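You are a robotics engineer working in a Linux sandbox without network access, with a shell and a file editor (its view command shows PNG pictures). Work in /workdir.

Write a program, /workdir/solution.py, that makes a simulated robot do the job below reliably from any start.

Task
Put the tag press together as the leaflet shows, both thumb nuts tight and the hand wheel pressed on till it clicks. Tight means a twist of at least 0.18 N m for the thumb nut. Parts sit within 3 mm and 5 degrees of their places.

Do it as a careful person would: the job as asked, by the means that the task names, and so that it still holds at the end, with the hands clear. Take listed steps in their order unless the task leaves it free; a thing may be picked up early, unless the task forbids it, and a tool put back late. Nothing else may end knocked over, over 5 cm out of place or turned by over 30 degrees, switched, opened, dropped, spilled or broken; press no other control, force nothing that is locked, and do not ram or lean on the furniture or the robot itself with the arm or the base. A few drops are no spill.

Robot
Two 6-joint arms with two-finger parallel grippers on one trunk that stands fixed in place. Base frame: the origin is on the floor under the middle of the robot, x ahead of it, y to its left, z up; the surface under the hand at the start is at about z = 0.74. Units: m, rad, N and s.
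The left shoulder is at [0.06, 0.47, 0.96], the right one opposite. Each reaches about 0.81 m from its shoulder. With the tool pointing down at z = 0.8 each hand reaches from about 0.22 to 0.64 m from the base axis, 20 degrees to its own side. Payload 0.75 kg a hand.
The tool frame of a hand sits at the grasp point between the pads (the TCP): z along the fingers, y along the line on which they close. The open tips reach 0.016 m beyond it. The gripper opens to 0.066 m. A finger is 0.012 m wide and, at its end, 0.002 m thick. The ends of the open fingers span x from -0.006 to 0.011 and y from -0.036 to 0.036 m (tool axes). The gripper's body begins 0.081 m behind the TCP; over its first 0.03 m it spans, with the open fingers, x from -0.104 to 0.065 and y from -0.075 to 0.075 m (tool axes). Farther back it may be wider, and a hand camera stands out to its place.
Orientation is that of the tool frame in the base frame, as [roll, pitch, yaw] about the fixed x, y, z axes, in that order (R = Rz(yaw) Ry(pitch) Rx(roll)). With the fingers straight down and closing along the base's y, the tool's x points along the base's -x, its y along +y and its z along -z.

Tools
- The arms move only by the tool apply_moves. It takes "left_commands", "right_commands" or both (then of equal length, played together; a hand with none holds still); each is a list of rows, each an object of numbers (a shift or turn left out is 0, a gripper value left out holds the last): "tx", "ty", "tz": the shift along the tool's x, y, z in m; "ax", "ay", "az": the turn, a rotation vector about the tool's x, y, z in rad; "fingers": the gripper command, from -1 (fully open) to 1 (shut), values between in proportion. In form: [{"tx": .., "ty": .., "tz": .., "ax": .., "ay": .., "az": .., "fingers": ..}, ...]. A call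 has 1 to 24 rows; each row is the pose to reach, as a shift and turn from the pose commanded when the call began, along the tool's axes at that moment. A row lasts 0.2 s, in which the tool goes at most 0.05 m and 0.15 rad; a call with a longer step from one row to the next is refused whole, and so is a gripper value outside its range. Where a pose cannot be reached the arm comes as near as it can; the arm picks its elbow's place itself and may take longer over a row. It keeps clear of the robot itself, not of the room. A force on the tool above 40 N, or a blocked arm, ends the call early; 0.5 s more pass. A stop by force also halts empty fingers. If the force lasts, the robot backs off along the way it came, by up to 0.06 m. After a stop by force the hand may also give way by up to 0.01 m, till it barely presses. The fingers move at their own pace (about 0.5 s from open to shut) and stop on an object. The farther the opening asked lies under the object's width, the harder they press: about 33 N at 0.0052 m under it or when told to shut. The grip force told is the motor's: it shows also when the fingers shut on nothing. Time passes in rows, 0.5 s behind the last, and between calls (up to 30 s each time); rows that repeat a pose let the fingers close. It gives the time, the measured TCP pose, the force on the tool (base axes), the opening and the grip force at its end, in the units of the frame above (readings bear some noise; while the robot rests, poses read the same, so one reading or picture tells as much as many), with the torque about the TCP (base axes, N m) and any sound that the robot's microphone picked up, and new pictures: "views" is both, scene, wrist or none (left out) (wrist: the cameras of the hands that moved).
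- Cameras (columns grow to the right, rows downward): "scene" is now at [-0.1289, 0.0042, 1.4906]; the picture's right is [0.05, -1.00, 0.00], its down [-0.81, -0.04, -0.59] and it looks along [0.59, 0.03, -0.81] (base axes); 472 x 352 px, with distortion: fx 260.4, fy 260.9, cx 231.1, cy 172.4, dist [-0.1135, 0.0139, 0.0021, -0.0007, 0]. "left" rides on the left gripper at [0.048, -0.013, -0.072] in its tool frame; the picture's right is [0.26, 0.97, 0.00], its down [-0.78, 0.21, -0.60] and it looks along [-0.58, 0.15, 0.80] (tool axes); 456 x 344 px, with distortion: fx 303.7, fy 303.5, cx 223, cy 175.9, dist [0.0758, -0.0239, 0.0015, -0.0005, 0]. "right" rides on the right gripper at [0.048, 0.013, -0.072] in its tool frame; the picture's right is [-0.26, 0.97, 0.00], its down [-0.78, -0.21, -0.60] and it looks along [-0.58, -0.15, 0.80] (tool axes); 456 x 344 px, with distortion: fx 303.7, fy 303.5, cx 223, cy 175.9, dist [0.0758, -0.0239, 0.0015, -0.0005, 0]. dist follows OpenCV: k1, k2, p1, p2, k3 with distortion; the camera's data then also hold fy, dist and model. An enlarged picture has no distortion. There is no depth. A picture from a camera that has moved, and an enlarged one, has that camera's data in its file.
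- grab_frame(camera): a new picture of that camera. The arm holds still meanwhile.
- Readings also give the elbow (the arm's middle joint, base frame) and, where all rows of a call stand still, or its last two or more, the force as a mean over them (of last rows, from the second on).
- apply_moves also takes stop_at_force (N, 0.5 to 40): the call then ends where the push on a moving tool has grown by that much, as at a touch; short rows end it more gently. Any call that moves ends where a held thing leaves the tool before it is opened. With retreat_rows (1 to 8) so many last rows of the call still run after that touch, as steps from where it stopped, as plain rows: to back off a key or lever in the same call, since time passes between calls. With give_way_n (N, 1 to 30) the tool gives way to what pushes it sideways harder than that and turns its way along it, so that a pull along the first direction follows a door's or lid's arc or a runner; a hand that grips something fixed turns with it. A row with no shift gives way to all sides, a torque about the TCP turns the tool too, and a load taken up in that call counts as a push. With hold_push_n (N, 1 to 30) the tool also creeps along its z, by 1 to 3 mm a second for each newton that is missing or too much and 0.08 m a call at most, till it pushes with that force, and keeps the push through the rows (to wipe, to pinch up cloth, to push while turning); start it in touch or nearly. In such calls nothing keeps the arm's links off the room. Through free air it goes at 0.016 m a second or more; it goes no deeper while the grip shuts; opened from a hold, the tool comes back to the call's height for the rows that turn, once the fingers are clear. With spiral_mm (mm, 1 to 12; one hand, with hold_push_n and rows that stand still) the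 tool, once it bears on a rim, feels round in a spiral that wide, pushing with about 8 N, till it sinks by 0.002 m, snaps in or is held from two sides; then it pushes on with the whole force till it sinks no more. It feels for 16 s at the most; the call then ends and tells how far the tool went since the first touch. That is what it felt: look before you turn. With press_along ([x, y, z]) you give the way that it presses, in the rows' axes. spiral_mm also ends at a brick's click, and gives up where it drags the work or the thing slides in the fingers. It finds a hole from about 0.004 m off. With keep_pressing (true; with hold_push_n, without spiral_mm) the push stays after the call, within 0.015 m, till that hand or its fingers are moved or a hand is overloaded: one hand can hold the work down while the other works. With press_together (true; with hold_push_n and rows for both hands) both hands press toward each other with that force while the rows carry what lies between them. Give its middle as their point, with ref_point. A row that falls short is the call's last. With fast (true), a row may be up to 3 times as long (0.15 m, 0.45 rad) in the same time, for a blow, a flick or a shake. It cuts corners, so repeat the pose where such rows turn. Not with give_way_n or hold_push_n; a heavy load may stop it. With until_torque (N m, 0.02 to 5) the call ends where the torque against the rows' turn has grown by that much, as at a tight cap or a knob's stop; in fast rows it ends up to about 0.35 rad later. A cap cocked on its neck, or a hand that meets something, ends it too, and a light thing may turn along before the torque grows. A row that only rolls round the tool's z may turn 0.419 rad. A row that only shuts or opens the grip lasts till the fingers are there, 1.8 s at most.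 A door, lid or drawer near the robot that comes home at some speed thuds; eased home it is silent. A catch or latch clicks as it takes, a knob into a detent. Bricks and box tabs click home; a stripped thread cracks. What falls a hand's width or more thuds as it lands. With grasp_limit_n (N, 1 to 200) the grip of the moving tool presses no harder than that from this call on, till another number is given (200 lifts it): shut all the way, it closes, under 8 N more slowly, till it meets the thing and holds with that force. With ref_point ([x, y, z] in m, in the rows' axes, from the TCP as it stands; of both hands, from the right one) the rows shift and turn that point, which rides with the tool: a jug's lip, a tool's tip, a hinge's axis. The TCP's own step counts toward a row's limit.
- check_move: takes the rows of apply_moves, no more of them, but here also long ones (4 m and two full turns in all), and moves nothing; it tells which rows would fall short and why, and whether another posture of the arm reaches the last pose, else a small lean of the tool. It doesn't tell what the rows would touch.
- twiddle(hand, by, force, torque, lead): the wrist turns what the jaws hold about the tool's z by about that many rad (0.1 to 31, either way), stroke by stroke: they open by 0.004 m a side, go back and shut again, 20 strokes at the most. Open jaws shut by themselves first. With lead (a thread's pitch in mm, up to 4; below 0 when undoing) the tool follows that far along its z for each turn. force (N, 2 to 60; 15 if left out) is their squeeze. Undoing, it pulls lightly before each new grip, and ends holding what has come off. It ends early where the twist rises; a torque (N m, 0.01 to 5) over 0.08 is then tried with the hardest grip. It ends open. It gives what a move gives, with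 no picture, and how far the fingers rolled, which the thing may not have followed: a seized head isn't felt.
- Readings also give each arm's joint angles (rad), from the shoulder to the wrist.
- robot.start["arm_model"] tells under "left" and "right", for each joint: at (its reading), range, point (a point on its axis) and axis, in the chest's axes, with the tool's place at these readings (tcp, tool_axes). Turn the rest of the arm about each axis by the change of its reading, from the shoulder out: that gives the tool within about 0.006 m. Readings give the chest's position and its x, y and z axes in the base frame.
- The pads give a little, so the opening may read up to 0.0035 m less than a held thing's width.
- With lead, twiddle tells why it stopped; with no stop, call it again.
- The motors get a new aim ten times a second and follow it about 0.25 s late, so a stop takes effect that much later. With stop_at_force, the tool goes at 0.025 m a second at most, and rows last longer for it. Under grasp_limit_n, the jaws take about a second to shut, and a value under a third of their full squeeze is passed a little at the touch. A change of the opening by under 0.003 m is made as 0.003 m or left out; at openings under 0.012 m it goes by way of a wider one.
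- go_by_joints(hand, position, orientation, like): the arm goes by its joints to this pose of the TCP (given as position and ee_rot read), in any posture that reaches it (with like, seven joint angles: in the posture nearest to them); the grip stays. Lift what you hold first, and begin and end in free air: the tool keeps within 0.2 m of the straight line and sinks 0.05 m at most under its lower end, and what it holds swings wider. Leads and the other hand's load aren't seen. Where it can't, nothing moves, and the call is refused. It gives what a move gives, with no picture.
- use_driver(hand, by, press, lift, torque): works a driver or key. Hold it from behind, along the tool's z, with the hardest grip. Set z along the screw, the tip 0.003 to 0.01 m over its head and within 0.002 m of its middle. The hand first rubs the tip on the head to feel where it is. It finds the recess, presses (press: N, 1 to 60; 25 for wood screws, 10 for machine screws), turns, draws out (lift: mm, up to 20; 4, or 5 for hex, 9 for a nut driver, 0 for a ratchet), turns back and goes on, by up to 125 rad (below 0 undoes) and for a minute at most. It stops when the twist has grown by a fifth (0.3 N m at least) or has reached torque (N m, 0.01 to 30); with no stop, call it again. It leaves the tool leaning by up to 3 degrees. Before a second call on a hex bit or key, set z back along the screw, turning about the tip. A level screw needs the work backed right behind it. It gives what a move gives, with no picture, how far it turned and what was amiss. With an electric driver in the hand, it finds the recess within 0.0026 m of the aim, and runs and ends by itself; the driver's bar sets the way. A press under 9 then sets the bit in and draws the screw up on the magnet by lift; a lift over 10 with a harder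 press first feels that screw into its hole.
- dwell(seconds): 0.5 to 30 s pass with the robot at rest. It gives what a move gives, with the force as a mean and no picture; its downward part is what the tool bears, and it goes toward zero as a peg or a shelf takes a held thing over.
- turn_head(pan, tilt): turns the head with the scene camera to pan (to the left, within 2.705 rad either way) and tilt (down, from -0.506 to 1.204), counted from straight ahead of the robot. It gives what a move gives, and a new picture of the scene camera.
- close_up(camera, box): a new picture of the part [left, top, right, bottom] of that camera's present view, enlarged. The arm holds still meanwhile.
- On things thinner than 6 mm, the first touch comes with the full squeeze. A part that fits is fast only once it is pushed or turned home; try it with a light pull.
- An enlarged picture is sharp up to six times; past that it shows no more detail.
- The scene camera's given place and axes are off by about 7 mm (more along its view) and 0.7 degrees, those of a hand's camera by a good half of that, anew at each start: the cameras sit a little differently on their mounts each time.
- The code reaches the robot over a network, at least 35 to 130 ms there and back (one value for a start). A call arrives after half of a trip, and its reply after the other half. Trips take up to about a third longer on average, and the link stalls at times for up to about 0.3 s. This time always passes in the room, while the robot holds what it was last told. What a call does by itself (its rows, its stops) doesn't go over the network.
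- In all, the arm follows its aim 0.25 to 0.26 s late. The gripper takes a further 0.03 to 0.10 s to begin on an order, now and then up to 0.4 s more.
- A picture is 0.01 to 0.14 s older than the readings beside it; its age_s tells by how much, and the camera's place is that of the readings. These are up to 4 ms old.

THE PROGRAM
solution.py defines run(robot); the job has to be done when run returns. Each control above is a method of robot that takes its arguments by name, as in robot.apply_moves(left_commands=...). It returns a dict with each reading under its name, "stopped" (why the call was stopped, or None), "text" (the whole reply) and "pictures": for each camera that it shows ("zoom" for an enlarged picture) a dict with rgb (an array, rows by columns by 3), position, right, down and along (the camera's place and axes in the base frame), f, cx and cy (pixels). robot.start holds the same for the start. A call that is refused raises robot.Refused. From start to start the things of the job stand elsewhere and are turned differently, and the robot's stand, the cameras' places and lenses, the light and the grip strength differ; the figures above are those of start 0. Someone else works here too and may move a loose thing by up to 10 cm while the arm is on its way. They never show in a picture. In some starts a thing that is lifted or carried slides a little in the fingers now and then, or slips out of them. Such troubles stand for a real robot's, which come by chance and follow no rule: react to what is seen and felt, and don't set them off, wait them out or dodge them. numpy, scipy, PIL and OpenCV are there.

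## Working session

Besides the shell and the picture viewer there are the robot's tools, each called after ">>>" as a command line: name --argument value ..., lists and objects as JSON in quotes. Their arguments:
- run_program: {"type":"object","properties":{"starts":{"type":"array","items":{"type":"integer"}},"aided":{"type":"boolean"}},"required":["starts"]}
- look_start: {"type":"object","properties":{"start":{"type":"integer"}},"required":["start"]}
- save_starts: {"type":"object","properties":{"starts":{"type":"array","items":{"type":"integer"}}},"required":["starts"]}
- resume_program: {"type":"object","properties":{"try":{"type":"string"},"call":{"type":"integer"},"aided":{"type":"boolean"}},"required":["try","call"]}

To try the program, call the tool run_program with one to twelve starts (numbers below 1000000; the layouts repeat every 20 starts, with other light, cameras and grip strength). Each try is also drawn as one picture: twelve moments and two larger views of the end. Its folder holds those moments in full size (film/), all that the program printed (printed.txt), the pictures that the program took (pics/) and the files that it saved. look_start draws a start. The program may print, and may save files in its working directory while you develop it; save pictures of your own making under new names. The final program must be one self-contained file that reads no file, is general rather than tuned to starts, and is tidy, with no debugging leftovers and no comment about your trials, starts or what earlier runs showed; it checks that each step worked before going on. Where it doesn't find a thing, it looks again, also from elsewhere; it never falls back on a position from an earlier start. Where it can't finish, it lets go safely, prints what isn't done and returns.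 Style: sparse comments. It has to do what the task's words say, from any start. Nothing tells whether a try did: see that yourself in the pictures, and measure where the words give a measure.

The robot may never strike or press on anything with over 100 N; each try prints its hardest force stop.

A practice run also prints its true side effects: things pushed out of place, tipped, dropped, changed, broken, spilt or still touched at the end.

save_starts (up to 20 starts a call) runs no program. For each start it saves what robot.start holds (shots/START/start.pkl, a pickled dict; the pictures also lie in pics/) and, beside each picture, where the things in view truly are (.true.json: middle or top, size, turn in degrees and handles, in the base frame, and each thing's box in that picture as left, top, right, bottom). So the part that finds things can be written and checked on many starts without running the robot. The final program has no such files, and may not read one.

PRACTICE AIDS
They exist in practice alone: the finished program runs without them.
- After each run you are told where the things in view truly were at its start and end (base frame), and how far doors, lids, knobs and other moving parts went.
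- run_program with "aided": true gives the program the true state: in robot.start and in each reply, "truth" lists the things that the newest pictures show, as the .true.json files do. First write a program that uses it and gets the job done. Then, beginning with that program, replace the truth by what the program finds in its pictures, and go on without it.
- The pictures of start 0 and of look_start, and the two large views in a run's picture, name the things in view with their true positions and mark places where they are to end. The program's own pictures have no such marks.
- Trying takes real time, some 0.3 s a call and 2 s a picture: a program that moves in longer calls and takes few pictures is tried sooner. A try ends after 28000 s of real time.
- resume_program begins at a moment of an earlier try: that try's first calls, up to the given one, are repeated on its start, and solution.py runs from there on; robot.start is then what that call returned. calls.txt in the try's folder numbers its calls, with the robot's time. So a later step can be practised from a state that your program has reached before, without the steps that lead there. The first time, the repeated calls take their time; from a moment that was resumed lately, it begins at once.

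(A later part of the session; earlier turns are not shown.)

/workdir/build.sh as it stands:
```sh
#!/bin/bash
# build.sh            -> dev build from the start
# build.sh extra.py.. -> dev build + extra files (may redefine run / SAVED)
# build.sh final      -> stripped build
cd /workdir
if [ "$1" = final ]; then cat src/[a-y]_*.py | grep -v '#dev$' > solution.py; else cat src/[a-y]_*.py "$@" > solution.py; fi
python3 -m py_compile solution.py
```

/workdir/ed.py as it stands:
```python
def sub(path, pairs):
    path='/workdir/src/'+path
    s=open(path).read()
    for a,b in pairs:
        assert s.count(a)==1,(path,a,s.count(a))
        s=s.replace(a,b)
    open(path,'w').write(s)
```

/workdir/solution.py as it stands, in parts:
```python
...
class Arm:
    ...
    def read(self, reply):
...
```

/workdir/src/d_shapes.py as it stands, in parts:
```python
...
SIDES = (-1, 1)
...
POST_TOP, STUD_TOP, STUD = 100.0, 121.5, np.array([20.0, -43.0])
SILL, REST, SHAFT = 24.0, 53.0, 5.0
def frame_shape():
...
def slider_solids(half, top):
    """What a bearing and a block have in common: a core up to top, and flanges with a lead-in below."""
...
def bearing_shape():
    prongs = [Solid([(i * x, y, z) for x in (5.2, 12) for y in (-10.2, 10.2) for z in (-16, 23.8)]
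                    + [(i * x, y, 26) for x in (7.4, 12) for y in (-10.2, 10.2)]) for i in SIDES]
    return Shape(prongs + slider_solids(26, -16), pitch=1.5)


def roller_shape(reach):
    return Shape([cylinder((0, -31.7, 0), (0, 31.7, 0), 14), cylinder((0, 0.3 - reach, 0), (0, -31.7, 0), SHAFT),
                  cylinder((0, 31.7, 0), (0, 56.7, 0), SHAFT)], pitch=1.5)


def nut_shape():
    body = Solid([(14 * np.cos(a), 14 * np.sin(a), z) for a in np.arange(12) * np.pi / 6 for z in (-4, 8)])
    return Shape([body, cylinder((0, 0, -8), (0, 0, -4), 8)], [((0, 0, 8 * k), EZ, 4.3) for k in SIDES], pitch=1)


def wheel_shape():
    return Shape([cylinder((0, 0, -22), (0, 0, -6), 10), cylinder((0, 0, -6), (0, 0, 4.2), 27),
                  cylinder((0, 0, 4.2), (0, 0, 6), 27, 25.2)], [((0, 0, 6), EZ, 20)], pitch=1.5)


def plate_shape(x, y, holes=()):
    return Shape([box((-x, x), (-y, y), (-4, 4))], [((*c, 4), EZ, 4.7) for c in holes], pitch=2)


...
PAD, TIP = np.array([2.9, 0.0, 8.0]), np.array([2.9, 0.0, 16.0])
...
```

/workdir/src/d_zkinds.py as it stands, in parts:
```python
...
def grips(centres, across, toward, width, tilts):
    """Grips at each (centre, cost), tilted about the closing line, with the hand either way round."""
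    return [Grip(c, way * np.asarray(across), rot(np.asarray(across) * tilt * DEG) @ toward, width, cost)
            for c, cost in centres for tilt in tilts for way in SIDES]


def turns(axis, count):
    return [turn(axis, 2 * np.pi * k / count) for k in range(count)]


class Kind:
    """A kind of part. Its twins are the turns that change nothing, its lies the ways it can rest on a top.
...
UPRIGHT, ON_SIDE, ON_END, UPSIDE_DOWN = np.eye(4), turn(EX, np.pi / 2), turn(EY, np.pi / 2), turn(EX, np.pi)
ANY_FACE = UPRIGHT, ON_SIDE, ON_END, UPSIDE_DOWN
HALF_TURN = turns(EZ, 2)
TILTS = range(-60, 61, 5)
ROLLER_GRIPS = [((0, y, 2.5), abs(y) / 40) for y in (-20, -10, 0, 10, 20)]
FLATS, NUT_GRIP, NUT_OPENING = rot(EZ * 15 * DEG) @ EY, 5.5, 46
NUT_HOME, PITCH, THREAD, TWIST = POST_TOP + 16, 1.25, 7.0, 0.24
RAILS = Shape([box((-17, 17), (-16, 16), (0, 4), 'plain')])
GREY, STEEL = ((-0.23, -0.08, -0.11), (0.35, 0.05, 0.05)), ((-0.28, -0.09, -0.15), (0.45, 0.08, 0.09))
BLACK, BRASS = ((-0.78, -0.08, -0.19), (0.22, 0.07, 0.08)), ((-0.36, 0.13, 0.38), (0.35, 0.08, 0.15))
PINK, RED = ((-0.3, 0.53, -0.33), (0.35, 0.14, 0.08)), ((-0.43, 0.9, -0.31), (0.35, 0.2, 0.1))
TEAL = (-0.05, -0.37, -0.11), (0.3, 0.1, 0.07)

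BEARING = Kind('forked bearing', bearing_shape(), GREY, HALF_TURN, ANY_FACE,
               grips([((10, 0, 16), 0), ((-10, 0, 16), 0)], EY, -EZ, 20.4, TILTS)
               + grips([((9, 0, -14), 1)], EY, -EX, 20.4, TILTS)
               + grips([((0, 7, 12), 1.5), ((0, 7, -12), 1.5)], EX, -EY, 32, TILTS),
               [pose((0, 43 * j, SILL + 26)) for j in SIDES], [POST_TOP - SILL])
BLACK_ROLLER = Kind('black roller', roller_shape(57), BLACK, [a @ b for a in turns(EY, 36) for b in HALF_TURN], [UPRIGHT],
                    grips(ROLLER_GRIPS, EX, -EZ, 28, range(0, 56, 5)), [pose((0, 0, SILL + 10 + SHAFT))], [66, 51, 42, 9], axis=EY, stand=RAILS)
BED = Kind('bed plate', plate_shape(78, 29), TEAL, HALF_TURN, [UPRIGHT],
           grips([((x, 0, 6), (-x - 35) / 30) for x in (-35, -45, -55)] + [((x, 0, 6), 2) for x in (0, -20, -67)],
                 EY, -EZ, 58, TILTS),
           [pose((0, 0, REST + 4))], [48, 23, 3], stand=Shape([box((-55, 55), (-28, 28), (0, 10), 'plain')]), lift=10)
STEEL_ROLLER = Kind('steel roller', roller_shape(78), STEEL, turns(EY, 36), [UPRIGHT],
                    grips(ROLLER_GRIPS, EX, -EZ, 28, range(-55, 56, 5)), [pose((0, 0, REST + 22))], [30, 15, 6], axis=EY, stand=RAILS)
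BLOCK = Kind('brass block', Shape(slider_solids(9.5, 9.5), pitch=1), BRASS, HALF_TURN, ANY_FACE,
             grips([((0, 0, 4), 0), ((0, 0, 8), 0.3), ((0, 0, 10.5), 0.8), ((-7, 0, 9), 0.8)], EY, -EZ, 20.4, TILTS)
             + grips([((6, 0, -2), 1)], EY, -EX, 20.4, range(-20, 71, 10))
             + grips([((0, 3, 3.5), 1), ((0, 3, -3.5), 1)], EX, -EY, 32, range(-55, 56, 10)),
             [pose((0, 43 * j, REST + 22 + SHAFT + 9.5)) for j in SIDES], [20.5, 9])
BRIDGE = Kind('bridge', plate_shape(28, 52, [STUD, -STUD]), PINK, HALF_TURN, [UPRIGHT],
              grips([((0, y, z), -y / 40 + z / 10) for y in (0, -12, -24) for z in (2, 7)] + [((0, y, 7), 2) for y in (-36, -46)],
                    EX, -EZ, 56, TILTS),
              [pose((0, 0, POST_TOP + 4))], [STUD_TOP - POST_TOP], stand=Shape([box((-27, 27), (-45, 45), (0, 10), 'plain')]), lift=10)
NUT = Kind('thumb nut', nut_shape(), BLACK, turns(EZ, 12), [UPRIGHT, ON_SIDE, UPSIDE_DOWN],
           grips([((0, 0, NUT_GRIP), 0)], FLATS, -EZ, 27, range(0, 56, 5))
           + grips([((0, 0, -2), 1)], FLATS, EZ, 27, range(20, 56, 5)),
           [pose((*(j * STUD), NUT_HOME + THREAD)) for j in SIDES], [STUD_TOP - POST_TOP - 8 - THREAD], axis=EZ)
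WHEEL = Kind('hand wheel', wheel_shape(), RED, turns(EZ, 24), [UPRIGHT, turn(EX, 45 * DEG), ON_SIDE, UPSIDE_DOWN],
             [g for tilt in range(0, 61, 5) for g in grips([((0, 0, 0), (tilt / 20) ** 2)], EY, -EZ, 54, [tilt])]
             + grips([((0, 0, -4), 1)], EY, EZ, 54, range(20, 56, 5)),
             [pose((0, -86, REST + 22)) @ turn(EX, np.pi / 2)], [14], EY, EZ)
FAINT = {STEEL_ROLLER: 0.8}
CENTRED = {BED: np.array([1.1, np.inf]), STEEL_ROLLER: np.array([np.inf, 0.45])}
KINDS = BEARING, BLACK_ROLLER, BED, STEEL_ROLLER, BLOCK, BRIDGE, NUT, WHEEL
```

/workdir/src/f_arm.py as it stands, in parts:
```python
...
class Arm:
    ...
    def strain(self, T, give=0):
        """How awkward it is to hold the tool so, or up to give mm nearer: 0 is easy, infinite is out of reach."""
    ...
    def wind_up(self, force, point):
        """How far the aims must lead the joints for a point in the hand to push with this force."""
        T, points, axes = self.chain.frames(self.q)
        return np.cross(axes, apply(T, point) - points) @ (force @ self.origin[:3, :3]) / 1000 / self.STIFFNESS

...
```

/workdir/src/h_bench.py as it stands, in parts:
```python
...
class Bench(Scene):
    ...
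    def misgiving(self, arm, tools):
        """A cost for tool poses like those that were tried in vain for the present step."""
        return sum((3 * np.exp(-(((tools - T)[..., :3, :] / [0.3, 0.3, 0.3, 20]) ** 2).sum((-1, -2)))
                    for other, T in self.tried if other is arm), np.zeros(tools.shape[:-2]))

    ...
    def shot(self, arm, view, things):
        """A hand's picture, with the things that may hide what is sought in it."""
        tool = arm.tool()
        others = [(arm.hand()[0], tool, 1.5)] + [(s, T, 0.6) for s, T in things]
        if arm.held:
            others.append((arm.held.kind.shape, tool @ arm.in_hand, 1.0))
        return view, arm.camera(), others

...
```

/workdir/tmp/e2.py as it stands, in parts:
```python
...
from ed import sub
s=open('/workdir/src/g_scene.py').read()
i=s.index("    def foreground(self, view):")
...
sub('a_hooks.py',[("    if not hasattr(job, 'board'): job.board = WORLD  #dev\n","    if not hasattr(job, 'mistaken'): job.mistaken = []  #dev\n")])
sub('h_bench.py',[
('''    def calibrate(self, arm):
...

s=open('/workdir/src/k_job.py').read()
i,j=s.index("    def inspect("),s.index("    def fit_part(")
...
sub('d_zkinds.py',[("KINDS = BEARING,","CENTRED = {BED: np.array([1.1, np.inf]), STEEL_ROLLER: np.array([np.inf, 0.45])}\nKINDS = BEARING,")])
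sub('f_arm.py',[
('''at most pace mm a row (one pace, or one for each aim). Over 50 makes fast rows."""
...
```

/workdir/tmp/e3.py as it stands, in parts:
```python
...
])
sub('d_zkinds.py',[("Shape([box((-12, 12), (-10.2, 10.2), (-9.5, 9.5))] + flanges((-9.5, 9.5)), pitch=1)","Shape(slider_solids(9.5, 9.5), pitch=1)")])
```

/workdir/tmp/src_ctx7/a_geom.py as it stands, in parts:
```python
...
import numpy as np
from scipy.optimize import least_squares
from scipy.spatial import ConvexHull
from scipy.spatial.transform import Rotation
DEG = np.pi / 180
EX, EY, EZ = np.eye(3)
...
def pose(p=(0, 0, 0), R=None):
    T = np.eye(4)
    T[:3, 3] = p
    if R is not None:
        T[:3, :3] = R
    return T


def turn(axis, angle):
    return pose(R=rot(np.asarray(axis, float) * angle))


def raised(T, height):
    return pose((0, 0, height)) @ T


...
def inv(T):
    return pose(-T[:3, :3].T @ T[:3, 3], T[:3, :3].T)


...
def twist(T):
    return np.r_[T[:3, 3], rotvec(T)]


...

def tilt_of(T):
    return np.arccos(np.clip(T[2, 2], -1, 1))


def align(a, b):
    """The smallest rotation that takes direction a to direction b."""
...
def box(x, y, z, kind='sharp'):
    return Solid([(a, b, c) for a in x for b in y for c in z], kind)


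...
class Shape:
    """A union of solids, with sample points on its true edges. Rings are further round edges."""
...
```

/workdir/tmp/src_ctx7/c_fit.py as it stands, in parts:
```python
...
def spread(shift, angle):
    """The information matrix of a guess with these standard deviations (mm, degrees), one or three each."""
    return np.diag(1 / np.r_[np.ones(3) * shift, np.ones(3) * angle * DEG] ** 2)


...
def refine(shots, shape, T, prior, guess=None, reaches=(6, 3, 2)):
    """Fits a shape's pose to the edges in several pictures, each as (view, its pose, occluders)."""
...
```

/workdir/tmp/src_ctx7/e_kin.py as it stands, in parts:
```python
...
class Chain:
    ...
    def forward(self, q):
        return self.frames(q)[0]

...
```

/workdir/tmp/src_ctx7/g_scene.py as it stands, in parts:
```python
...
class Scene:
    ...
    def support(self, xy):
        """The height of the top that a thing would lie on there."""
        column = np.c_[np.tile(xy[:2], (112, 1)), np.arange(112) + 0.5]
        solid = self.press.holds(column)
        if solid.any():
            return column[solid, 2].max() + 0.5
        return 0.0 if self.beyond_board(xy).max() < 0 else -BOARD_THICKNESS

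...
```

```bash
cd /workdir && sed -n '1,43p;63,200p' src/d_shapes.py; cat src/e_kin.py src/i_plan.py
```

```text
# ---------------------------------------------------------------- the things, as drawn in the leaflet

SIDES = (-1, 1)
TABLE_HEIGHT, BOARD_THICKNESS = 740.0, 6.0
POST_TOP, STUD_TOP, STUD = 100.0, 121.5, np.array([20.0, -43.0])
SILL, REST, SHAFT = 24.0, 53.0, 5.0


def frame_shape():
    arc = np.arange(4) * np.pi / 6
    solids = [Solid([(i * (82.8 + 1.8 * np.cos(u) * np.cos(v)), j * (59.8 + 1.8 * np.cos(u) * np.sin(v)),
                      6 + k * (4.2 + 1.8 * np.sin(u)))
                     for i in SIDES for j in SIDES for k in SIDES for u in arc for v in arc[::3]], 'smooth')]
    for j in SIDES:
        x, y = j * STUD
        solids += [box((-12.3, 12.3), (36 * j, 50 * j), (12, SILL)),
                   cylinder((x, y, POST_TOP), (x, y, STUD_TOP - 0.8), 3.8),
                   cylinder((x, y, STUD_TOP - 0.8), (x, y, STUD_TOP), 3.8, 3.0)]
        for i in SIDES:
            solids += [Solid([(i * x, j * y, z) for x in (12.3, 28) for y in (36, 50) for z in (12, 98.1)]
                             + [(i * x, j * y, POST_TOP) for x in (13.7, 28) for y in (37.4, 48.6)]),
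                       box((34.2 * i, 81.5 * i), (20.2 * j, 33.2 * j), (12, REST)),
                       box((62 * i, 81.5 * i), (29.4 * j, 33.2 * j), (REST, 55.6))]
    return Shape(solids, pitch=2.5)


def slider_solids(half, top):
    """What a bearing and a block have in common: a core up to top, and flanges with a lead-in below."""
    outline = (11, -half), (13, -half), (16, 3 - half), (16, half), (11, half)
    core = (10.8, -half), (12, 1.2 - half), (12, top)
    return ([Solid([(i * x, j * y, z) for x, z in outline for y in (7.3, 10.2)]) for i in SIDES for j in SIDES]
            + [box((-12, 12), (7.3 * j, 10.2 * j), (-half, top)) for j in SIDES]
            + [Solid([(i * x, y, z) for x, z in core for i in SIDES for y in (-7.3, 7.3)])])


def bearing_shape():
    prongs = [Solid([(i * x, y, z) for x in (5.2, 12) for y in (-10.2, 10.2) for z in (-16, 23.8)]
                    + [(i * x, y, 26) for x in (7.4, 12) for y in (-10.2, 10.2)]) for i in SIDES]
    return Shape(prongs + slider_solids(26, -16), pitch=1.5)


FRAME = frame_shape()
BOARD_HALF, BOARD_MIDDLE = np.array([145.0, 280.0]), np.array([-10.0, 0.0])
BOARD = Shape([box(*(BOARD_MIDDLE + np.outer(SIDES, BOARD_HALF)).T, (-BOARD_THICKNESS, 0))], pitch=5)
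WORK_AREA = Shape([box((-400, 165), (-700, 700), (-BOARD_THICKNESS, 0), 'plain')])
WORLD = np.eye(4)
LEVELS = -BOARD_THICKNESS, 0, 12, REST + 8, POST_TOP + 8
LEAFLET_FOOT, LEAFLET_LEAN = 154.0, 0.36


# ---------------------------------------------------------------- the hand

PAD, TIP = np.array([2.9, 0.0, 8.0]), np.array([2.9, 0.0, 16.0])
FULL_OPENING = 66.0


def finger_tip(side, width, kind):
    return Solid([(x, side * (width / 2 + 0.2 + y), 16 - 40 * d) for d in (0, 1)
                  for x in (-2.1 - 13.1 * d, 7.9 + 10.7 * d) for y in (3.2 * d, 1.1 + 12.6 * d)], kind)


def finger_tips(width):
    shape = Shape([finger_tip(j, width, 'smooth') for j in SIDES], pitch=0.8)
    shape.rows = shape.rows[shape.rows[:, 2] > -4]
    return shape


def finger_solids(width):
    solids = []
    for j in SIDES:
        w = width / 2
        solids += [finger_tip(j, width, 'plain'),
                   Solid([(x, j * (w + y), -24) for x in (-15.2, 18.6) for y in (3.2, 17)]
                         + [(x, j * (w + y), -36) for x in (-19.5, 22) for y in (4.2, 23)]
                         + [(x, j * (w + y), -54) for x in (-26, 24) for y in (5.6, 27)], 'plain'),
                   Solid([(x, j * (w + y), z) for y in (5, 26.5)
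                          for x, z in ((20, -33), (29, -39), (32.5, -46), (31, -53), (20, -58))], 'plain'),
                   box((-19, 25), (j * (w + 5.6), j * (w + 27)), (-80, -54), 'plain')]
    return solids


def palm_solids(camera):
    x, y, z = camera
    return [box((-21, 27), (-76, 76), (-110, -79), 'plain'), box((-30, 35), (-45, 45), (-110, -88), 'plain'),
            box((20, x + 15), (y - 12, y + 12), (z - 17, z + 7), 'plain'),
            box((-106, -30), (-24, 24), (-145, -96), 'plain'), box((-32, 32), (-28, 28), (-215, -110), 'plain')]


def surface_points(solids, pitch):
    """Points on the solids' faces, about pitch apart."""
    out = []
    for s in solids:
        for a, b, c in s.points[s.faces]:
            n = int(max(np.linalg.norm(b - a), np.linalg.norm(c - a), np.linalg.norm(c - b)) / pitch * 2) + 1
            u, v = np.meshgrid(np.arange(n + 1), np.arange(n + 1))
            keep = u + v <= n
            out.append(a + np.outer(u[keep] / n, b - a) + np.outer(v[keep] / n, c - a))
    P = np.vstack(out)
    P = P[np.unique(np.round(P / pitch), axis=0, return_index=True)[1]]
    return np.vstack([P] + [s.points for s in solids])


# ---------------------------------------------------------------- kinematics

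def spin(axis, angles):
    """Rotations about one axis by many angles."""
    K = np.cross(np.eye(3), axis)
    a = np.asarray(angles, float)[..., None, None]
    return np.eye(3) + np.sin(a) * K + (1 - np.cos(a)) * (K @ K)


def angle_about(axis, a, b):
    return np.arctan2(np.cross(a, b) @ axis, (a * b).sum(-1) - (a @ axis) * (b @ axis))


class Chain:
    """Forward and inverse kinematics of one arm, from the model that the robot gives."""
    JOINTS = [0, 1, 3, 4, 5, 6]

    def __init__(self, model, chest):
        given = {key: np.array(model[key], float)[self.JOINTS] for key in ('range', 'point', 'axis', 'at')}
        self.limits = given['range']
        self.points = apply(chest, 1000 * given['point'])
        self.axes = unit(given['axis']) @ chest[:3, :3].T
        axes = Rotation.from_matrix(np.array(model['tool_axes']).T).as_matrix()
        self.tool = chest @ pose(1000 * np.array(model['tcp']), axes)
        self.tool, self.points, self.axes = self.frames(-given['at'])
        self.shoulder, elbow, wrist = self.points[[1, 2, 4]]
        self.wrist = apply(inv(self.tool), wrist)
        self.upper, self.fore = elbow - self.shoulder, wrist - elbow
        self.length = np.linalg.norm(self.upper) + np.linalg.norm(self.fore)

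    def frames(self, q):
        """The tool's pose, and each joint's point and axis."""
        T, points, axes = np.eye(4), [], []
        for p, a, angle in zip(self.points, self.axes, q):
            points.append(apply(T, p))
            axes.append(T[:3, :3] @ a)
            R = rot(a * angle)
            T = T @ pose(p - R @ p, R)
        return T @ self.tool, np.array(points), np.array(axes)

    def forward(self, q):
        return self.frames(q)[0]

    def inverse(self, T):
        """Joint angles (elbow up, wrist bent down) for one pose or many, and the reach left over."""
        A = self.axes
        w = T[..., :3, :3] @ self.wrist + T[..., :3, 3] - self.shoulder
        stretch = np.linalg.norm(w, axis=-1)
        a, b = np.linalg.norm(self.upper), np.linalg.norm(self.fore)
        q0 = angle_about(A[0], np.cross(A[1], EZ), w)
        q2 = np.arccos(np.clip((stretch ** 2 - a * a - b * b) / (2 * a * b), -1, 1))
        q2 = q2 - angle_about(A[2], self.upper, self.fore)
        R = spin(A[0], q0)
        q1 = angle_about(A[1], self.upper + spin(A[2], q2) @ self.fore, (w[..., None, :] @ R)[..., 0, :])
        R = np.swapaxes(R @ spin(A[1], q1) @ spin(A[2], q2), -1, -2) @ T[..., :3, :3] @ self.tool[:3, :3].T
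        q4 = np.arccos(np.clip((R @ A[5]) @ A[5], -1, 1))
        q3 = angle_about(A[3], spin(A[4], q4) @ A[5], R @ A[5])
        R = np.swapaxes(spin(A[3], q3) @ spin(A[4], q4), -1, -2) @ R
        return np.stack([q0, q1, q2, q3, q4, angle_about(A[5], A[4], R @ A[4])], -1), self.length - stretch


# ---------------------------------------------------------------- choosing hands and grips

def viewing(tool, T):
    """One tool pose or many, drawn back and aside till the camera has a part at T in full view."""
    seen = np.einsum('...ji,...j->...i', tool[..., :3, :3], T[:3, 3] - tool[..., :3, 3])
    view = tool.copy()
    view[..., :3, 3] += tool[..., :3, 0] * (np.clip(seen[..., :1], -25, 25) + 22) - 55 * tool[..., :3, 2]
    return view


def opening(width, T):
    """How wide the fingers open round a part at T: there is less room inside the frame."""
    return min(width + (6 if (np.abs(T[:2, 3]) < (40, 55)).all() else 11), FULL_OPENING)


class Stop:
    """A pose that a part may be taken from or brought to, with the cost of each hand, grip and twin there."""

    def __init__(self, bench, part, T, role, tools=None, arms=None, slack=0.0):
        self.bench, self.part, self.T, self.role, self.arms = bench, part, T, role, arms or bench.arms
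        self.slack = slack
        kind = part.kind
        self.tools = T @ (kind.tools if tools is None else tools)
        self.cost = np.full((len(self.arms),) + self.tools.shape[:2], np.inf)
        self.checked = np.zeros(self.cost.shape, bool)
        for a, arm in enumerate(self.arms):
            lowest = (self.tools[..., 2, :3] @ arm.hand(30)[1].points.T).min(-1) + self.tools[..., 2, 3]
            tilt = np.arccos(np.clip(self.tools[..., :3, 2] @ (kind.way if role == 'seat' else -EZ), -1, 1)) / DEG
            use = (lowest > -3) & (tilt < 66) & (role != 'seat' or kind.way[1] * arm.side <= 0)
            if use.any():
                gives = (0, 0, 0, 0) if role == 'seat' else (0, 3, 20)
                strain = np.max([arm.strain(U, give) for U, give in zip(self.way(self.tools[use]), gives)], 0)
                above = unit((self.tools[use] @ arm.mount - T)[:, :3, 3] - 40 * self.tools[use][:, :3, 2])[:, 2]
                grazing = np.maximum(0.6 - above, 0) * (role != 'seat')
                self.cost[a][use] = strain + (tilt[use] / 60) ** 2 + 25 * grazing ** 2 + bench.misgiving(arm, self.tools[use])

    def way(self, H):
        """The tool poses that go with gripping there."""
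        kind = self.part.kind
        if self.role != 'seat':
            return [H, raised(H, 20), viewing(H, self.T)]
        return [pose(-kind.way * d) @ H for d in np.linspace(0, kind.rims[0] + 12, 4)]

    def check(self, a, g, t, width):
        """Adds what the hand would come near to the cost. Returns whether that was known already."""
        if self.checked[a, g, t]:
            return True
        self.checked[a, g, t] = True
        arm, H, seated = self.arms[a], self.tools[g, t], self.role == 'seat'
        own = self.part.kind.shape.depth(apply(inv(self.T) @ H, arm.hand(width)[3])).min()
        fingers, palm = 20, own + 1
        for k, U in enumerate(self.way(H)):
            if not seated and k == 2:
                f, p = np.subtract(self.bench.hand_gaps(arm, arm.within_reach(U), FULL_OPENING, self.part), (6, 4))
                blocked = min(f, p) < 0
            else:
                f, p = np.min([self.bench.hand_gaps(arm, U, w, self.part) for w in (width, opening(width, self.T))], 0)
                blocked = min(f + 0.8, p - 1, palm - 1) < -self.slack
            if blocked:
                self.cost[a, g, t] = np.inf
                return False
            fingers, palm = min(fingers, f), min(palm, p)
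        self.gaps = fingers, palm  #dev
        self.cost[a, g, t] += (5 * max(1 - fingers / 5, 0) ** 2 + 8 * max(0.4 - fingers, 0)
                               + 3 * max(1 - palm / 14, 0) ** 2 + 3 * max(3.5 - palm, 0))
        return False


def free_spots(bench, part, lies):
    """Poses in which the part could be put down on the board."""
    kind, found = part.kind, []
    for x in (-122, -70, -15, 40):
        for y in range(-200, 201, 40):
            for lie in lies:
                for yaw in kind.yaws(lie, 30):
                    T = pose((x, y, 0)) @ turn(EZ, yaw) @ lie
                    P = apply(T, kind.points[::3]) * [1, 1, 0.2] + [0, 0, 12]
                    if bench.beyond_board(P).max() < -4 and bench.gap(P, part) > 11:
                        found.append(T)
    return found


def best_route(start, between, goals):
    """The cheapest chain of moves from start to a goal, each as (from, to, arm, grip), and its cost."""
    grips = start.part.kind.grips
    extra = np.array([g.cost for g in grips]) + 2.5
    stops = [start] + between + goals
    costs = np.array([s.cost.min(-1) for s in stops])
    while True:
        reached, trail, best = np.r_[0, np.full(len(stops) - 1, np.inf)], [], (np.inf, 0, 0)
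        for hop in range(4 if between else 1):
            reached[1 + len(between):] = np.inf
            taken = (reached[:, None, None] + costs + extra).reshape(len(stops), -1)
            brought = taken.min(0) + costs.reshape(len(stops), -1)
            trail.append((brought.argmin(1), taken.argmin(0)))
            reached = np.r_[np.inf, brought.min(1)[1:]]
            goal = 1 + len(between) + reached[1 + len(between):].argmin()
            best = min(best, (reached[goal], hop, goal))
        total, hop, to = best
        if not np.isfinite(total):
            return [], total
        route, known = [], True
        for hold, source in trail[hop::-1]:
            a, g = divmod(hold[to], len(grips))
            for k in (to, source[hold[to]]):
                known &= stops[k].check(a, g, stops[k].cost[a, g].argmin(), grips[g].width)
                costs[k, a, g] = stops[k].cost[a, g].min()
            route.insert(0, (stops[source[hold[to]]], stops[to], a, g))
            to = source[hold[to]]
        if known:
            return route, total


class Move:
    """One part to be carried by one hand to a seat or to a spot on the way."""

    def __init__(self, route, cost):
        start, self.to, a, g = route[0]
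        self.part, self.arm, self.cost, self.hops = start.part, start.arms[a], cost, len(route)
        self.grip, self.tool = self.part.kind.grips[g], start.tools[g, start.cost[a, g].argmin()]


class Planner:
    """Plans for one part; what lies round its seats and spots is worked out once."""

    def __init__(self, bench, part):
        self.bench, self.part, self.between = bench, part, None
        taken = [p.seat for p in bench.seated() if p.kind is part.kind]
        self.goals = [Stop(bench, part, T, 'seat') for k, T in enumerate(part.kind.seats) if k not in taken]

    def plan(self, stay=None):
        """Without a hand that has looked at the part, and had better stay, its place counts as roughly known."""
        part, kind = self.part, self.part.kind
        start = Stop(self.bench, part, part.T, 'start', slack=0.7 if stay else 6)
        if stay:
            q = stay.rough_joints(viewing(start.tools, part.T))[0]
            start.cost += 1.0
            start.cost[self.bench.arms.index(stay)] -= np.exp(-np.abs(q - stay.q).max(-1) / (12 * DEG))
        route, cost = best_route(start, [], self.goals)
        if cost > 7.5:
            if self.between is None:
                flat, _ = kind.levelled(part.T)
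                lies = kind.lies[:1] if abs(flat[2, 3] - kind.lies[0][2, 3]) < 0.1 and flat[2, 2] > 0 else kind.lies[:3]
                self.between = [Stop(self.bench, part, T, 'spot') for T in free_spots(self.bench, part, lies)]
            route, cost = best_route(start, self.between, self.goals)
        return Move(route, cost) if route else None


def clear_ways(bench, part):
    """Shifts that would slide a part into the open, the best first."""
    P, ways = apply(part.T, part.kind.points[::2]), []
    least = min(bench.gap(P + 2 * EZ, part), 0) - 0.7
    for way in spin(EZ, np.arange(24) * 15 * DEG) @ EX:
        for length in range(5, 91, 5):
            Q = P + length * way
            if bench.gap(Q + 2 * EZ, part) < least:
                break
            room = min(bench.gap(Q * [1, 1, 0] + 14 * EZ, part), 14)
            remote = np.linalg.norm(np.abs(Q.mean(0)[:2] + (40, 0)) - (0, 120))
            if length >= 25:
                ways.append((remote / 25 + length / 40 - room, length * way))
    return [shift for _, shift in sorted(ways, key=lambda w: w[0])]


def best_drag(bench, part):
    """A hand, its pose with the shut fingertips on top of a part, and the shift that draws the part into the open."""
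    shape, back = part.kind.shape, inv(part.T)
    P = apply(part.T, part.kind.points)
    P = P[~shape.hides(apply(back, part.T[:3, 3] + 1000 * EZ), part.kind.points)
          & np.all([shape.holds(apply(back, P + (x, y, -4))) for x in (-3, 3) for y in (-3, 3)], 0)]
    P = P[np.unique(np.round(P / 12), axis=0, return_index=True)[1]]
    leans = [np.eye(3)] + [rot(axis * a * DEG) for axis in spin(EZ, np.arange(8) * 45 * DEG) @ EX for a in (20, 40, 55)]
    tools = np.array([pose(p, lean @ R @ DOWN) @ pose(-TIP) for p in P for lean in leans
                      for R in spin(EZ, np.arange(8) * 45 * DEG)]).reshape(-1, 4, 4)
    awkward = np.linalg.norm((tools @ pose(TIP) - part.T)[:, :2, 3], axis=1) / 15 + 3 * (1 + tools[:, 2, 2])
    for shift in clear_ways(bench, part)[:60:6] if len(tools) else []:
        costs = np.array([awkward + bench.misgiving(arm, tools) + np.maximum(arm.strain(raised(tools, 15)), arm.strain(pose(shift) @ tools))
                          for arm in bench.arms])
        for a, k in zip(*np.unravel_index(np.argsort(costs, axis=None)[:400], costs.shape)):
            arm, T = bench.arms[a], tools[k]
            if np.isfinite(costs[a, k]) and all(min(bench.hand_gaps(arm, pose(s) @ T, 0, part)) > 2.5
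                                                for s in (0 * shift, 15 * EZ, shift / 2, shift)):
                return arm, T, shift
    raise Trouble(f'the {part.kind.name} lies where no hand gets at it')


def best_sweep(bench, stud):
    """The longest easy stroke on a nut at this place: the hand, its grip, the nut's pose to begin with, the angle."""
    best = -np.inf, None
    turned = np.array([pose(stud) @ turn(EZ, -a * DEG) for a in range(0, 720, 10)])
    for arm in bench.arms:
        for tilt in range(-55, 56, 5):
            grip = Grip((0, 0, NUT_GRIP), FLATS, rot(FLATS * tilt * DEG) @ -EZ, 27).T
            tools = turned @ grip
            strain = np.maximum(arm.strain(tools), arm.strain(raised(tools, 10)))
            for k in np.nonzero(strain[:36] < 6)[0]:
                if bench.gap(apply(raised(tools[k], NUT_HOME - stud[2]), arm.hand(NUT_OPENING)[3])) < 10:
                    strain[k::36] = np.inf
            doubt = bench.misgiving(arm, tools)
            smooth = np.abs(np.diff(arm.rough_joints(tools)[0], axis=0)).max(1) < 30 * DEG
            for first in range(36):
                for last in range(first + 6, first + 34, 3):
                    if not smooth[first:last].all() or strain[first:last + 1].max() > 6:
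                        break
                    merit = np.log(last - first) - abs(tilt) / 60 - (strain[first:last + 1].max() + doubt[first]) / 8
                    if merit > best[0]:
                        best = merit, (arm, grip, turned[first], (last - first) * 10 * DEG)
    if best[1] is None:
        raise Trouble('no hand can turn the thumb nut')
    return best[1]
```

```bash
cd /workdir && cat > lint.py <<'E'
import ast,collections,re
s=open('solution.py').read(); t=ast.parse(s)
used=collections.Counter()
for n in ast.walk(t):
    if isinstance(n,ast.Name) and isinstance(n.ctx,ast.Load): used[n.id]+=1
    if isinstance(n,ast.Attribute) and isinstance(n.ctx,ast.Load): used[n.attr]+=1
defs=set()
for n in ast.walk(t):
    if isinstance(n,(ast.FunctionDef,ast.ClassDef)): defs.add(n.name)
    if isinstance(n,ast.Name) and isinstance(n.ctx,ast.Store): defs.add(n.id)
    if isinstance(n,ast.Attribute) and isinstance(n.ctx,ast.Store): defs.add(n.attr)
    if isinstance(n,(ast.Import,ast.ImportFrom)): defs|={a.asname or a.name for a in n.names}
    if isinstance(n,ast.arg): defs.add(n.arg)
print('unused',sorted(d for d in defs if not used[d]))
import builtins
print('undefined',sorted({n.id for n in ast.walk(t) if isinstance(n,ast.Name)}-defs-set(dir(builtins))-{h.name for h in ast.walk(t) if isinstance(h,ast.ExceptHandler)}))
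for f in ast.walk(t):
    if isinstance(f,ast.FunctionDef):
        st={n.id for n in ast.walk(f) if isinstance(n,ast.Name) and isinstance(n.ctx,ast.Store)}|{a.arg for a in f.args.args}
        ld={n.id for n in ast.walk(f) if isinstance(n,ast.Name) and isinstance(n.ctx,ast.Load)}
        if st-ld-{'_','self'}: print('local',f.name,st-ld-{'_','self'})
for i,l in enumerate(s.split('\n')):
    if len(l)>120: print(i+1,l)
print(len(s.split('\n')),'lines')
E
./build.sh final; python3 lint.py; cat ed.py
```

```text
unused ['_', 'hops', 'least_squares', 'tilt_of']
undefined []
local recognise {'free'}
558     def __init__(self, name, shape, colour, twins, lies, grips, seats, rims, way=-EZ, axis=0 * EZ, stand=None, lift=0.0):
607 BLACK_ROLLER = Kind('black roller', roller_shape(57), BLACK, [a @ b for a in turns(EY, 36) for b in HALF_TURN], [UPRIGHT],
608                     grips(ROLLER_GRIPS, EX, -EZ, 28, range(0, 56, 5)), [pose((0, 0, SILL + 10 + SHAFT))], [66, 51, 42, 9], axis=EY, stand=RAILS)
614                     grips(ROLLER_GRIPS, EX, -EZ, 28, range(-55, 56, 5)), [pose((0, 0, REST + 22))], [30, 15, 6], axis=EY, stand=RAILS)
621               grips([((0, y, z), -y / 40 + z / 10) for y in (0, -12, -24) for z in (2, 7)] + [((0, y, 7), 2) for y in (-36, -46)],
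623               [pose((0, 0, POST_TOP + 4))], [STUD_TOP - POST_TOP], stand=Shape([box((-27, 27), (-45, 45), (0, 10), 'plain')]), lift=10)
923         return np.linalg.norm((self.chain.forward(self.q + self.wind_up(force, PAD)) - self.chain.forward(self.q))[:3, 3])
1039         known |= (cv2.erode(board.astype(np.uint8), rim) == 0) & (np.linalg.norm((tone - table) / (0.17, 0.07, 0.07), axis=2) < 1)
1052                 if any(abs(self.support(spot[:2] + d) - level) < 2 for d in ((0, 0), (8, 8), (-8, 8), (8, -8), (-8, -8))):
1100                     fit.score *= 0.7 ** sum(k is kind and np.linalg.norm(p - fit.T[:3, 3]) < 12 for k, p in self.mistaken)
1239             about = [shot[1] @ pose((0, 0, d)) @ turn(EZ, a * DEG) @ inv(shot[1]) for a in (-6, -3, 0, 3, 6) for d in (-12, 0, 12)]
1255         steps = [(np.array([x, y, z]), a) for x in range(-75, 76, 25) for y in range(-75, 76, 25) for z in (5, 35) for a in (0, 22)]
1344             ways = [refine([shot], kind.shape, fit.T @ U, spread(0.5, 0.5), reaches=(2, 2)) for U in (UPRIGHT, UPSIDE_DOWN)]
1398                 self.cost[a][use] = strain + (tilt[use] / 60) ** 2 + 25 * grazing ** 2 + bench.misgiving(arm, self.tools[use])
1539         costs = np.array([awkward + bench.misgiving(arm, tools) + np.maximum(arm.strain(raised(tools, 15)), arm.strain(pose(shift) @ tools))
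1865         """Turns the gripped nut clockwise by up to this angle. Returns how far, and whether it stood up to the twist."""
2034 lines
def sub(path, pairs):
    path='/workdir/src/'+path
    s=open(path).read()
    for a,b in pairs:
        assert s.count(a)==1,(path,a,s.count(a))
        s=s.replace(a,b)
    open(path,'w').write(s)
```

```bash
cd /workdir && python3 - <<'E'
from ed import sub
sub('a_geom.py',[("from scipy.optimize import least_squares\n",""),("def tilt_of(T):\n    return np.arccos(np.clip(T[2, 2], -1, 1))\n\n\n","")])
s=open('src/d_zkinds.py').read()
a=s.index("BEARING = Kind("); b=s.index("FAINT = ")
s=s[:a]+'''BEARING = Kind(
    'forked bearing', bearing_shape(), GREY, HALF_TURN, ANY_FACE,
    grips([((10, 0, 16), 0), ((-10, 0, 16), 0)], EY, -EZ, 20.4, TILTS)
    + grips([((9, 0, -14), 1)], EY, -EX, 20.4, TILTS)
    + grips([((0, 7, 12), 1.5), ((0, 7, -12), 1.5)], EX, -EY, 32, TILTS),
    seats=[pose((0, 43 * j, SILL + 26)) for j in SIDES], rims=[POST_TOP - SILL])
BLACK_ROLLER = Kind(
    'black roller', roller_shape(57), BLACK, [a @ b for a in turns(EY, 36) for b in HALF_TURN], [UPRIGHT],
    grips(ROLLER_GRIPS, EX, -EZ, 28, range(0, 56, 5)),
    seats=[pose((0, 0, SILL + 10 + SHAFT))], rims=[66, 51, 42, 9], axis=EY, stand=RAILS)
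BED = Kind(
    'bed plate', plate_shape(78, 29), TEAL, HALF_TURN, [UPRIGHT],
    grips([((x, 0, 6), (-x - 35) / 30) for x in (-35, -45, -55)] + [((x, 0, 6), 2) for x in (0, -20, -67)],
          EY, -EZ, 58, TILTS),
    seats=[pose((0, 0, REST + 4))], rims=[48, 23, 3], stand=plinth(55, 28, 10), lift=10)
STEEL_ROLLER = Kind(
    'steel roller', roller_shape(78), STEEL, turns(EY, 36), [UPRIGHT],
    grips(ROLLER_GRIPS, EX, -EZ, 28, range(-55, 56, 5)),
    seats=[pose((0, 0, REST + 22))], rims=[30, 15, 6], axis=EY, stand=RAILS)
BLOCK = Kind(
    'brass block', Shape(slider_solids(9.5, 9.5), pitch=1), BRASS, HALF_TURN, ANY_FACE,
    grips([((0, 0, 4), 0), ((0, 0, 8), 0.3), ((0, 0, 10.5), 0.8), ((-7, 0, 9), 0.8)], EY, -EZ, 20.4, TILTS)
    + grips([((6, 0, -2), 1)], EY, -EX, 20.4, range(-20, 71, 10))
    + grips([((0, 3, 3.5), 1), ((0, 3, -3.5), 1)], EX, -EY, 32, range(-55, 56, 10)),
    seats=[pose((0, 43 * j, REST + 22 + SHAFT + 9.5)) for j in SIDES], rims=[20.5, 9])
BRIDGE = Kind(
    'bridge', plate_shape(28, 52, [STUD, -STUD]), PINK, HALF_TURN, [UPRIGHT],
    grips([((0, y, z), -y / 40 + z / 10) for y in (0, -12, -24) for z in (2, 7)] + [((0, y, 7), 2) for y in (-36, -46)],
          EX, -EZ, 56, TILTS),
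    seats=[pose((0, 0, POST_TOP + 4))], rims=[STUD_TOP - POST_TOP], stand=plinth(27, 45, 10), lift=10)
NUT = Kind(
    'thumb nut', nut_shape(), BLACK, turns(EZ, 12), [UPRIGHT, ON_SIDE, UPSIDE_DOWN],
    grips([((0, 0, NUT_GRIP), 0)], FLATS, -EZ, 27, range(0, 56, 5))
    + grips([((0, 0, -2), 1)], FLATS, EZ, 27, range(20, 56, 5)),
    seats=[pose((*(j * STUD), NUT_HOME + THREAD)) for j in SIDES], rims=[STUD_TOP - POST_TOP - 8 - THREAD], axis=EZ)
WHEEL = Kind(
    'hand wheel', wheel_shape(), RED, turns(EZ, 24), [UPRIGHT, turn(EX, 45 * DEG), ON_SIDE, UPSIDE_DOWN],
    [g for tilt in range(0, 61, 5) for g in grips([((0, 0, 0), (tilt / 20) ** 2)], EY, -EZ, 54, [tilt])]
    + grips([((0, 0, -4), 1)], EY, EZ, 54, range(20, 56, 5)),
    seats=[pose((0, -86, REST + 22)) @ turn(EX, np.pi / 2)], rims=[14], way=EY, axis=EZ)
'''+s[b:]
open('src/d_zkinds.py','w').write(s)
sub('d_zkinds.py',[("RAILS = Shape([box((-17, 17), (-16, 16), (0, 4), 'plain')])","RAILS = plinth(17, 16, 4)"),
("stand=None, lift=0.0):","stand=None, lift=0):")])
sub('d_shapes.py',[("FRAME = frame_shape()\n","def plinth(x, y, height):\n    return Shape([box((-x, x), (-y, y), (0, height), 'plain')])\n\n\nFRAME = frame_shape()\n")])
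sub('f_arm.py',[("        return np.linalg.norm((self.chain.forward(self.q + self.wind_up(force, PAD)) - self.chain.forward(self.q))[:3, 3])\n",
"        command = self.chain.forward(self.q + self.wind_up(force, PAD))\n        return np.linalg.norm((command - self.chain.forward(self.q))[:3, 3])\n")])
sub('g_scene.py',[("""        known |= (cv2.erode(board.astype(np.uint8), rim) == 0) & (np.linalg.norm((tone - table) / (0.17, 0.07, 0.07), axis=2) < 1)
""","""        off_board = cv2.erode(board.astype(np.uint8), rim) == 0
        known |= off_board & (np.linalg.norm((tone - table) / (0.17, 0.07, 0.07), axis=2) < 1)
"""),
("""                if any(abs(self.support(spot[:2] + d) - level) < 2 for d in ((0, 0), (8, 8), (-8, 8), (8, -8), (-8, -8))):
""","""                around = spot[:2] + [(0, 0), (8, 8), (-8, 8), (8, -8), (-8, -8)]
                if any(abs(self.support(xy) - level) < 2 for xy in around):
"""),
("""                    fit.score *= 0.7 ** sum(k is kind and np.linalg.norm(p - fit.T[:3, 3]) < 12 for k, p in self.mistaken)
""","""                    for other, place in self.mistaken:
                        fit.score *= 0.7 if other is kind and np.linalg.norm(place - fit.T[:3, 3]) < 12 else 1
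""")])
sub('h_bench.py',[("""            about = [shot[1] @ pose((0, 0, d)) @ turn(EZ, a * DEG) @ inv(shot[1]) for a in (-6, -3, 0, 3, 6) for d in (-12, 0, 12)]
""","""            about = [shot[1] @ pose((0, 0, d)) @ turn(EZ, a * DEG) @ inv(shot[1])
                     for a in (-6, -3, 0, 3, 6) for d in (-12, 0, 12)]
"""),
("""        steps = [(np.array([x, y, z]), a) for x in range(-75, 76, 25) for y in range(-75, 76, 25) for z in (5, 35) for a in (0, 22)]
""","""        grid = range(-75, 76, 25)
        steps = [(np.array([x, y, z]), a) for x in grid for y in grid for z in (5, 35) for a in (0, 22)]
"""),
("""            ways = [refine([shot], kind.shape, fit.T @ U, spread(0.5, 0.5), reaches=(2, 2)) for U in (UPRIGHT, UPSIDE_DOWN)]
""","""            ways = [refine([shot], kind.shape, fit.T @ U, spread(0.5, 0.5), reaches=(2, 2))
                    for U in (UPRIGHT, UPSIDE_DOWN)]
""")])
sub('i_plan.py',[("""                self.cost[a][use] = strain + (tilt[use] / 60) ** 2 + 25 * grazing ** 2 + bench.misgiving(arm, self.tools[use])
""","""                doubt = bench.misgiving(arm, self.tools[use])
                self.cost[a][use] = strain + (tilt[use] / 60) ** 2 + 25 * grazing ** 2 + doubt
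"""),
("""        costs = np.array([awkward + bench.misgiving(arm, tools) + np.maximum(arm.strain(raised(tools, 15)), arm.strain(pose(shift) @ tools))
                          for arm in bench.arms])
""","""        costs = np.array([np.maximum(arm.strain(raised(tools, 15)), arm.strain(pose(shift) @ tools))
                          + awkward + bench.misgiving(arm, tools) for arm in bench.arms])
"""),
("""        self.part, self.arm, self.cost, self.hops = start.part, start.arms[a], cost, len(route)
""","""        self.part, self.arm, self.cost = start.part, start.arms[a], cost
        self.hops = len(route)  #dev
""")])
sub('k_job.py',[("Returns how far, and whether it stood up to the twist.","Returns how far, and whether it stood the twist.")])
E
./build.sh final; python3 lint.py; ./build.sh; cp -r src tmp/src_ctx9a; cat sum.sh sumd.sh
```

```text
unused ['_']
undefined []
local recognise {'free'}
2051 lines
#!/bin/bash
# sum.sh RUNPREFIX : one line per step
for d in /workdir/runs/$1*; do echo "## $(basename $d)"; python3 - $d/notes.txt <<'P'
import sys,re
out='';t0=0;n=0;line=''
for l in open(sys.argv[1]):
    w=l.split()
    if not w: continue
    if w[0]=='CHECKPOINT':
        t=float(w[3])
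        if line: out+=f'{n}:{line} {t-t0:.0f}s'+('\n' if '!' in line else ' | ')
        t0=t;n=w[1];line=''
    elif w[0]=='PLAN':
        m=re.match(r'PLAN (.*) (left|right) (\S+) (\d) (\w+)',l); line+=f' {m[1].split()[0 if "roller" in m[1] else -1]} {m[2][0]}{float(m[3]):.0f}'+('' if m[5]=='seat' else '>spot')
    elif w[0]=='home': line=re.sub(r' h\d+$','',line)+f' h{w[1]}'
    elif w[0]=='TROUBLE': line+=' !'+l[8:90].strip()
    elif l.startswith('NOT SEATED'): line+=' !NOTSEATED'
    elif w[0]=='SWEEP': line+=f' sweep {w[1][0]}{float(w[2]):.0f}'
    elif w[0]=='NUT': line+=f' {w[1]} z{l.split("[")[1].split()[2]}'
    elif 'heard' in l and 'said' in l: line+=' '+re.search(r'heard: [^\']*',l)[0][:30]
print(out)
P
done
#!/bin/bash
# sumd.sh RUNPREFIX : troubles only
for d in /workdir/runs/$1*; do echo "## $(basename $d)"; grep -E "^TROUBLE|^NOT SEATED|^=====|^CHECKPOINT" $d/notes.txt | python3 -c "
import sys
out=[];ck=''
for l in sys.stdin:
    if l.startswith('CHECK'): ck=l.split()[1]
    elif l.startswith('TROUBLE') or l.startswith('NOT'):
        t=l.replace('TROUBLE ','').strip()[:70]
        if 'slipped out' in t and out and 'INJECT' in out[-1][1]: continue
        if out and out[-1][1]==t: out[-1][2]+=1
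        else: out.append([ck,t,1])
print(' '.join(('\n' if 'INJECT' in t else '| ')+f'{c}:{t}'+(f' x{n}' if n>1 else '') for c,t,n in out))
"; tail -1 $d/printed.txt; done
```

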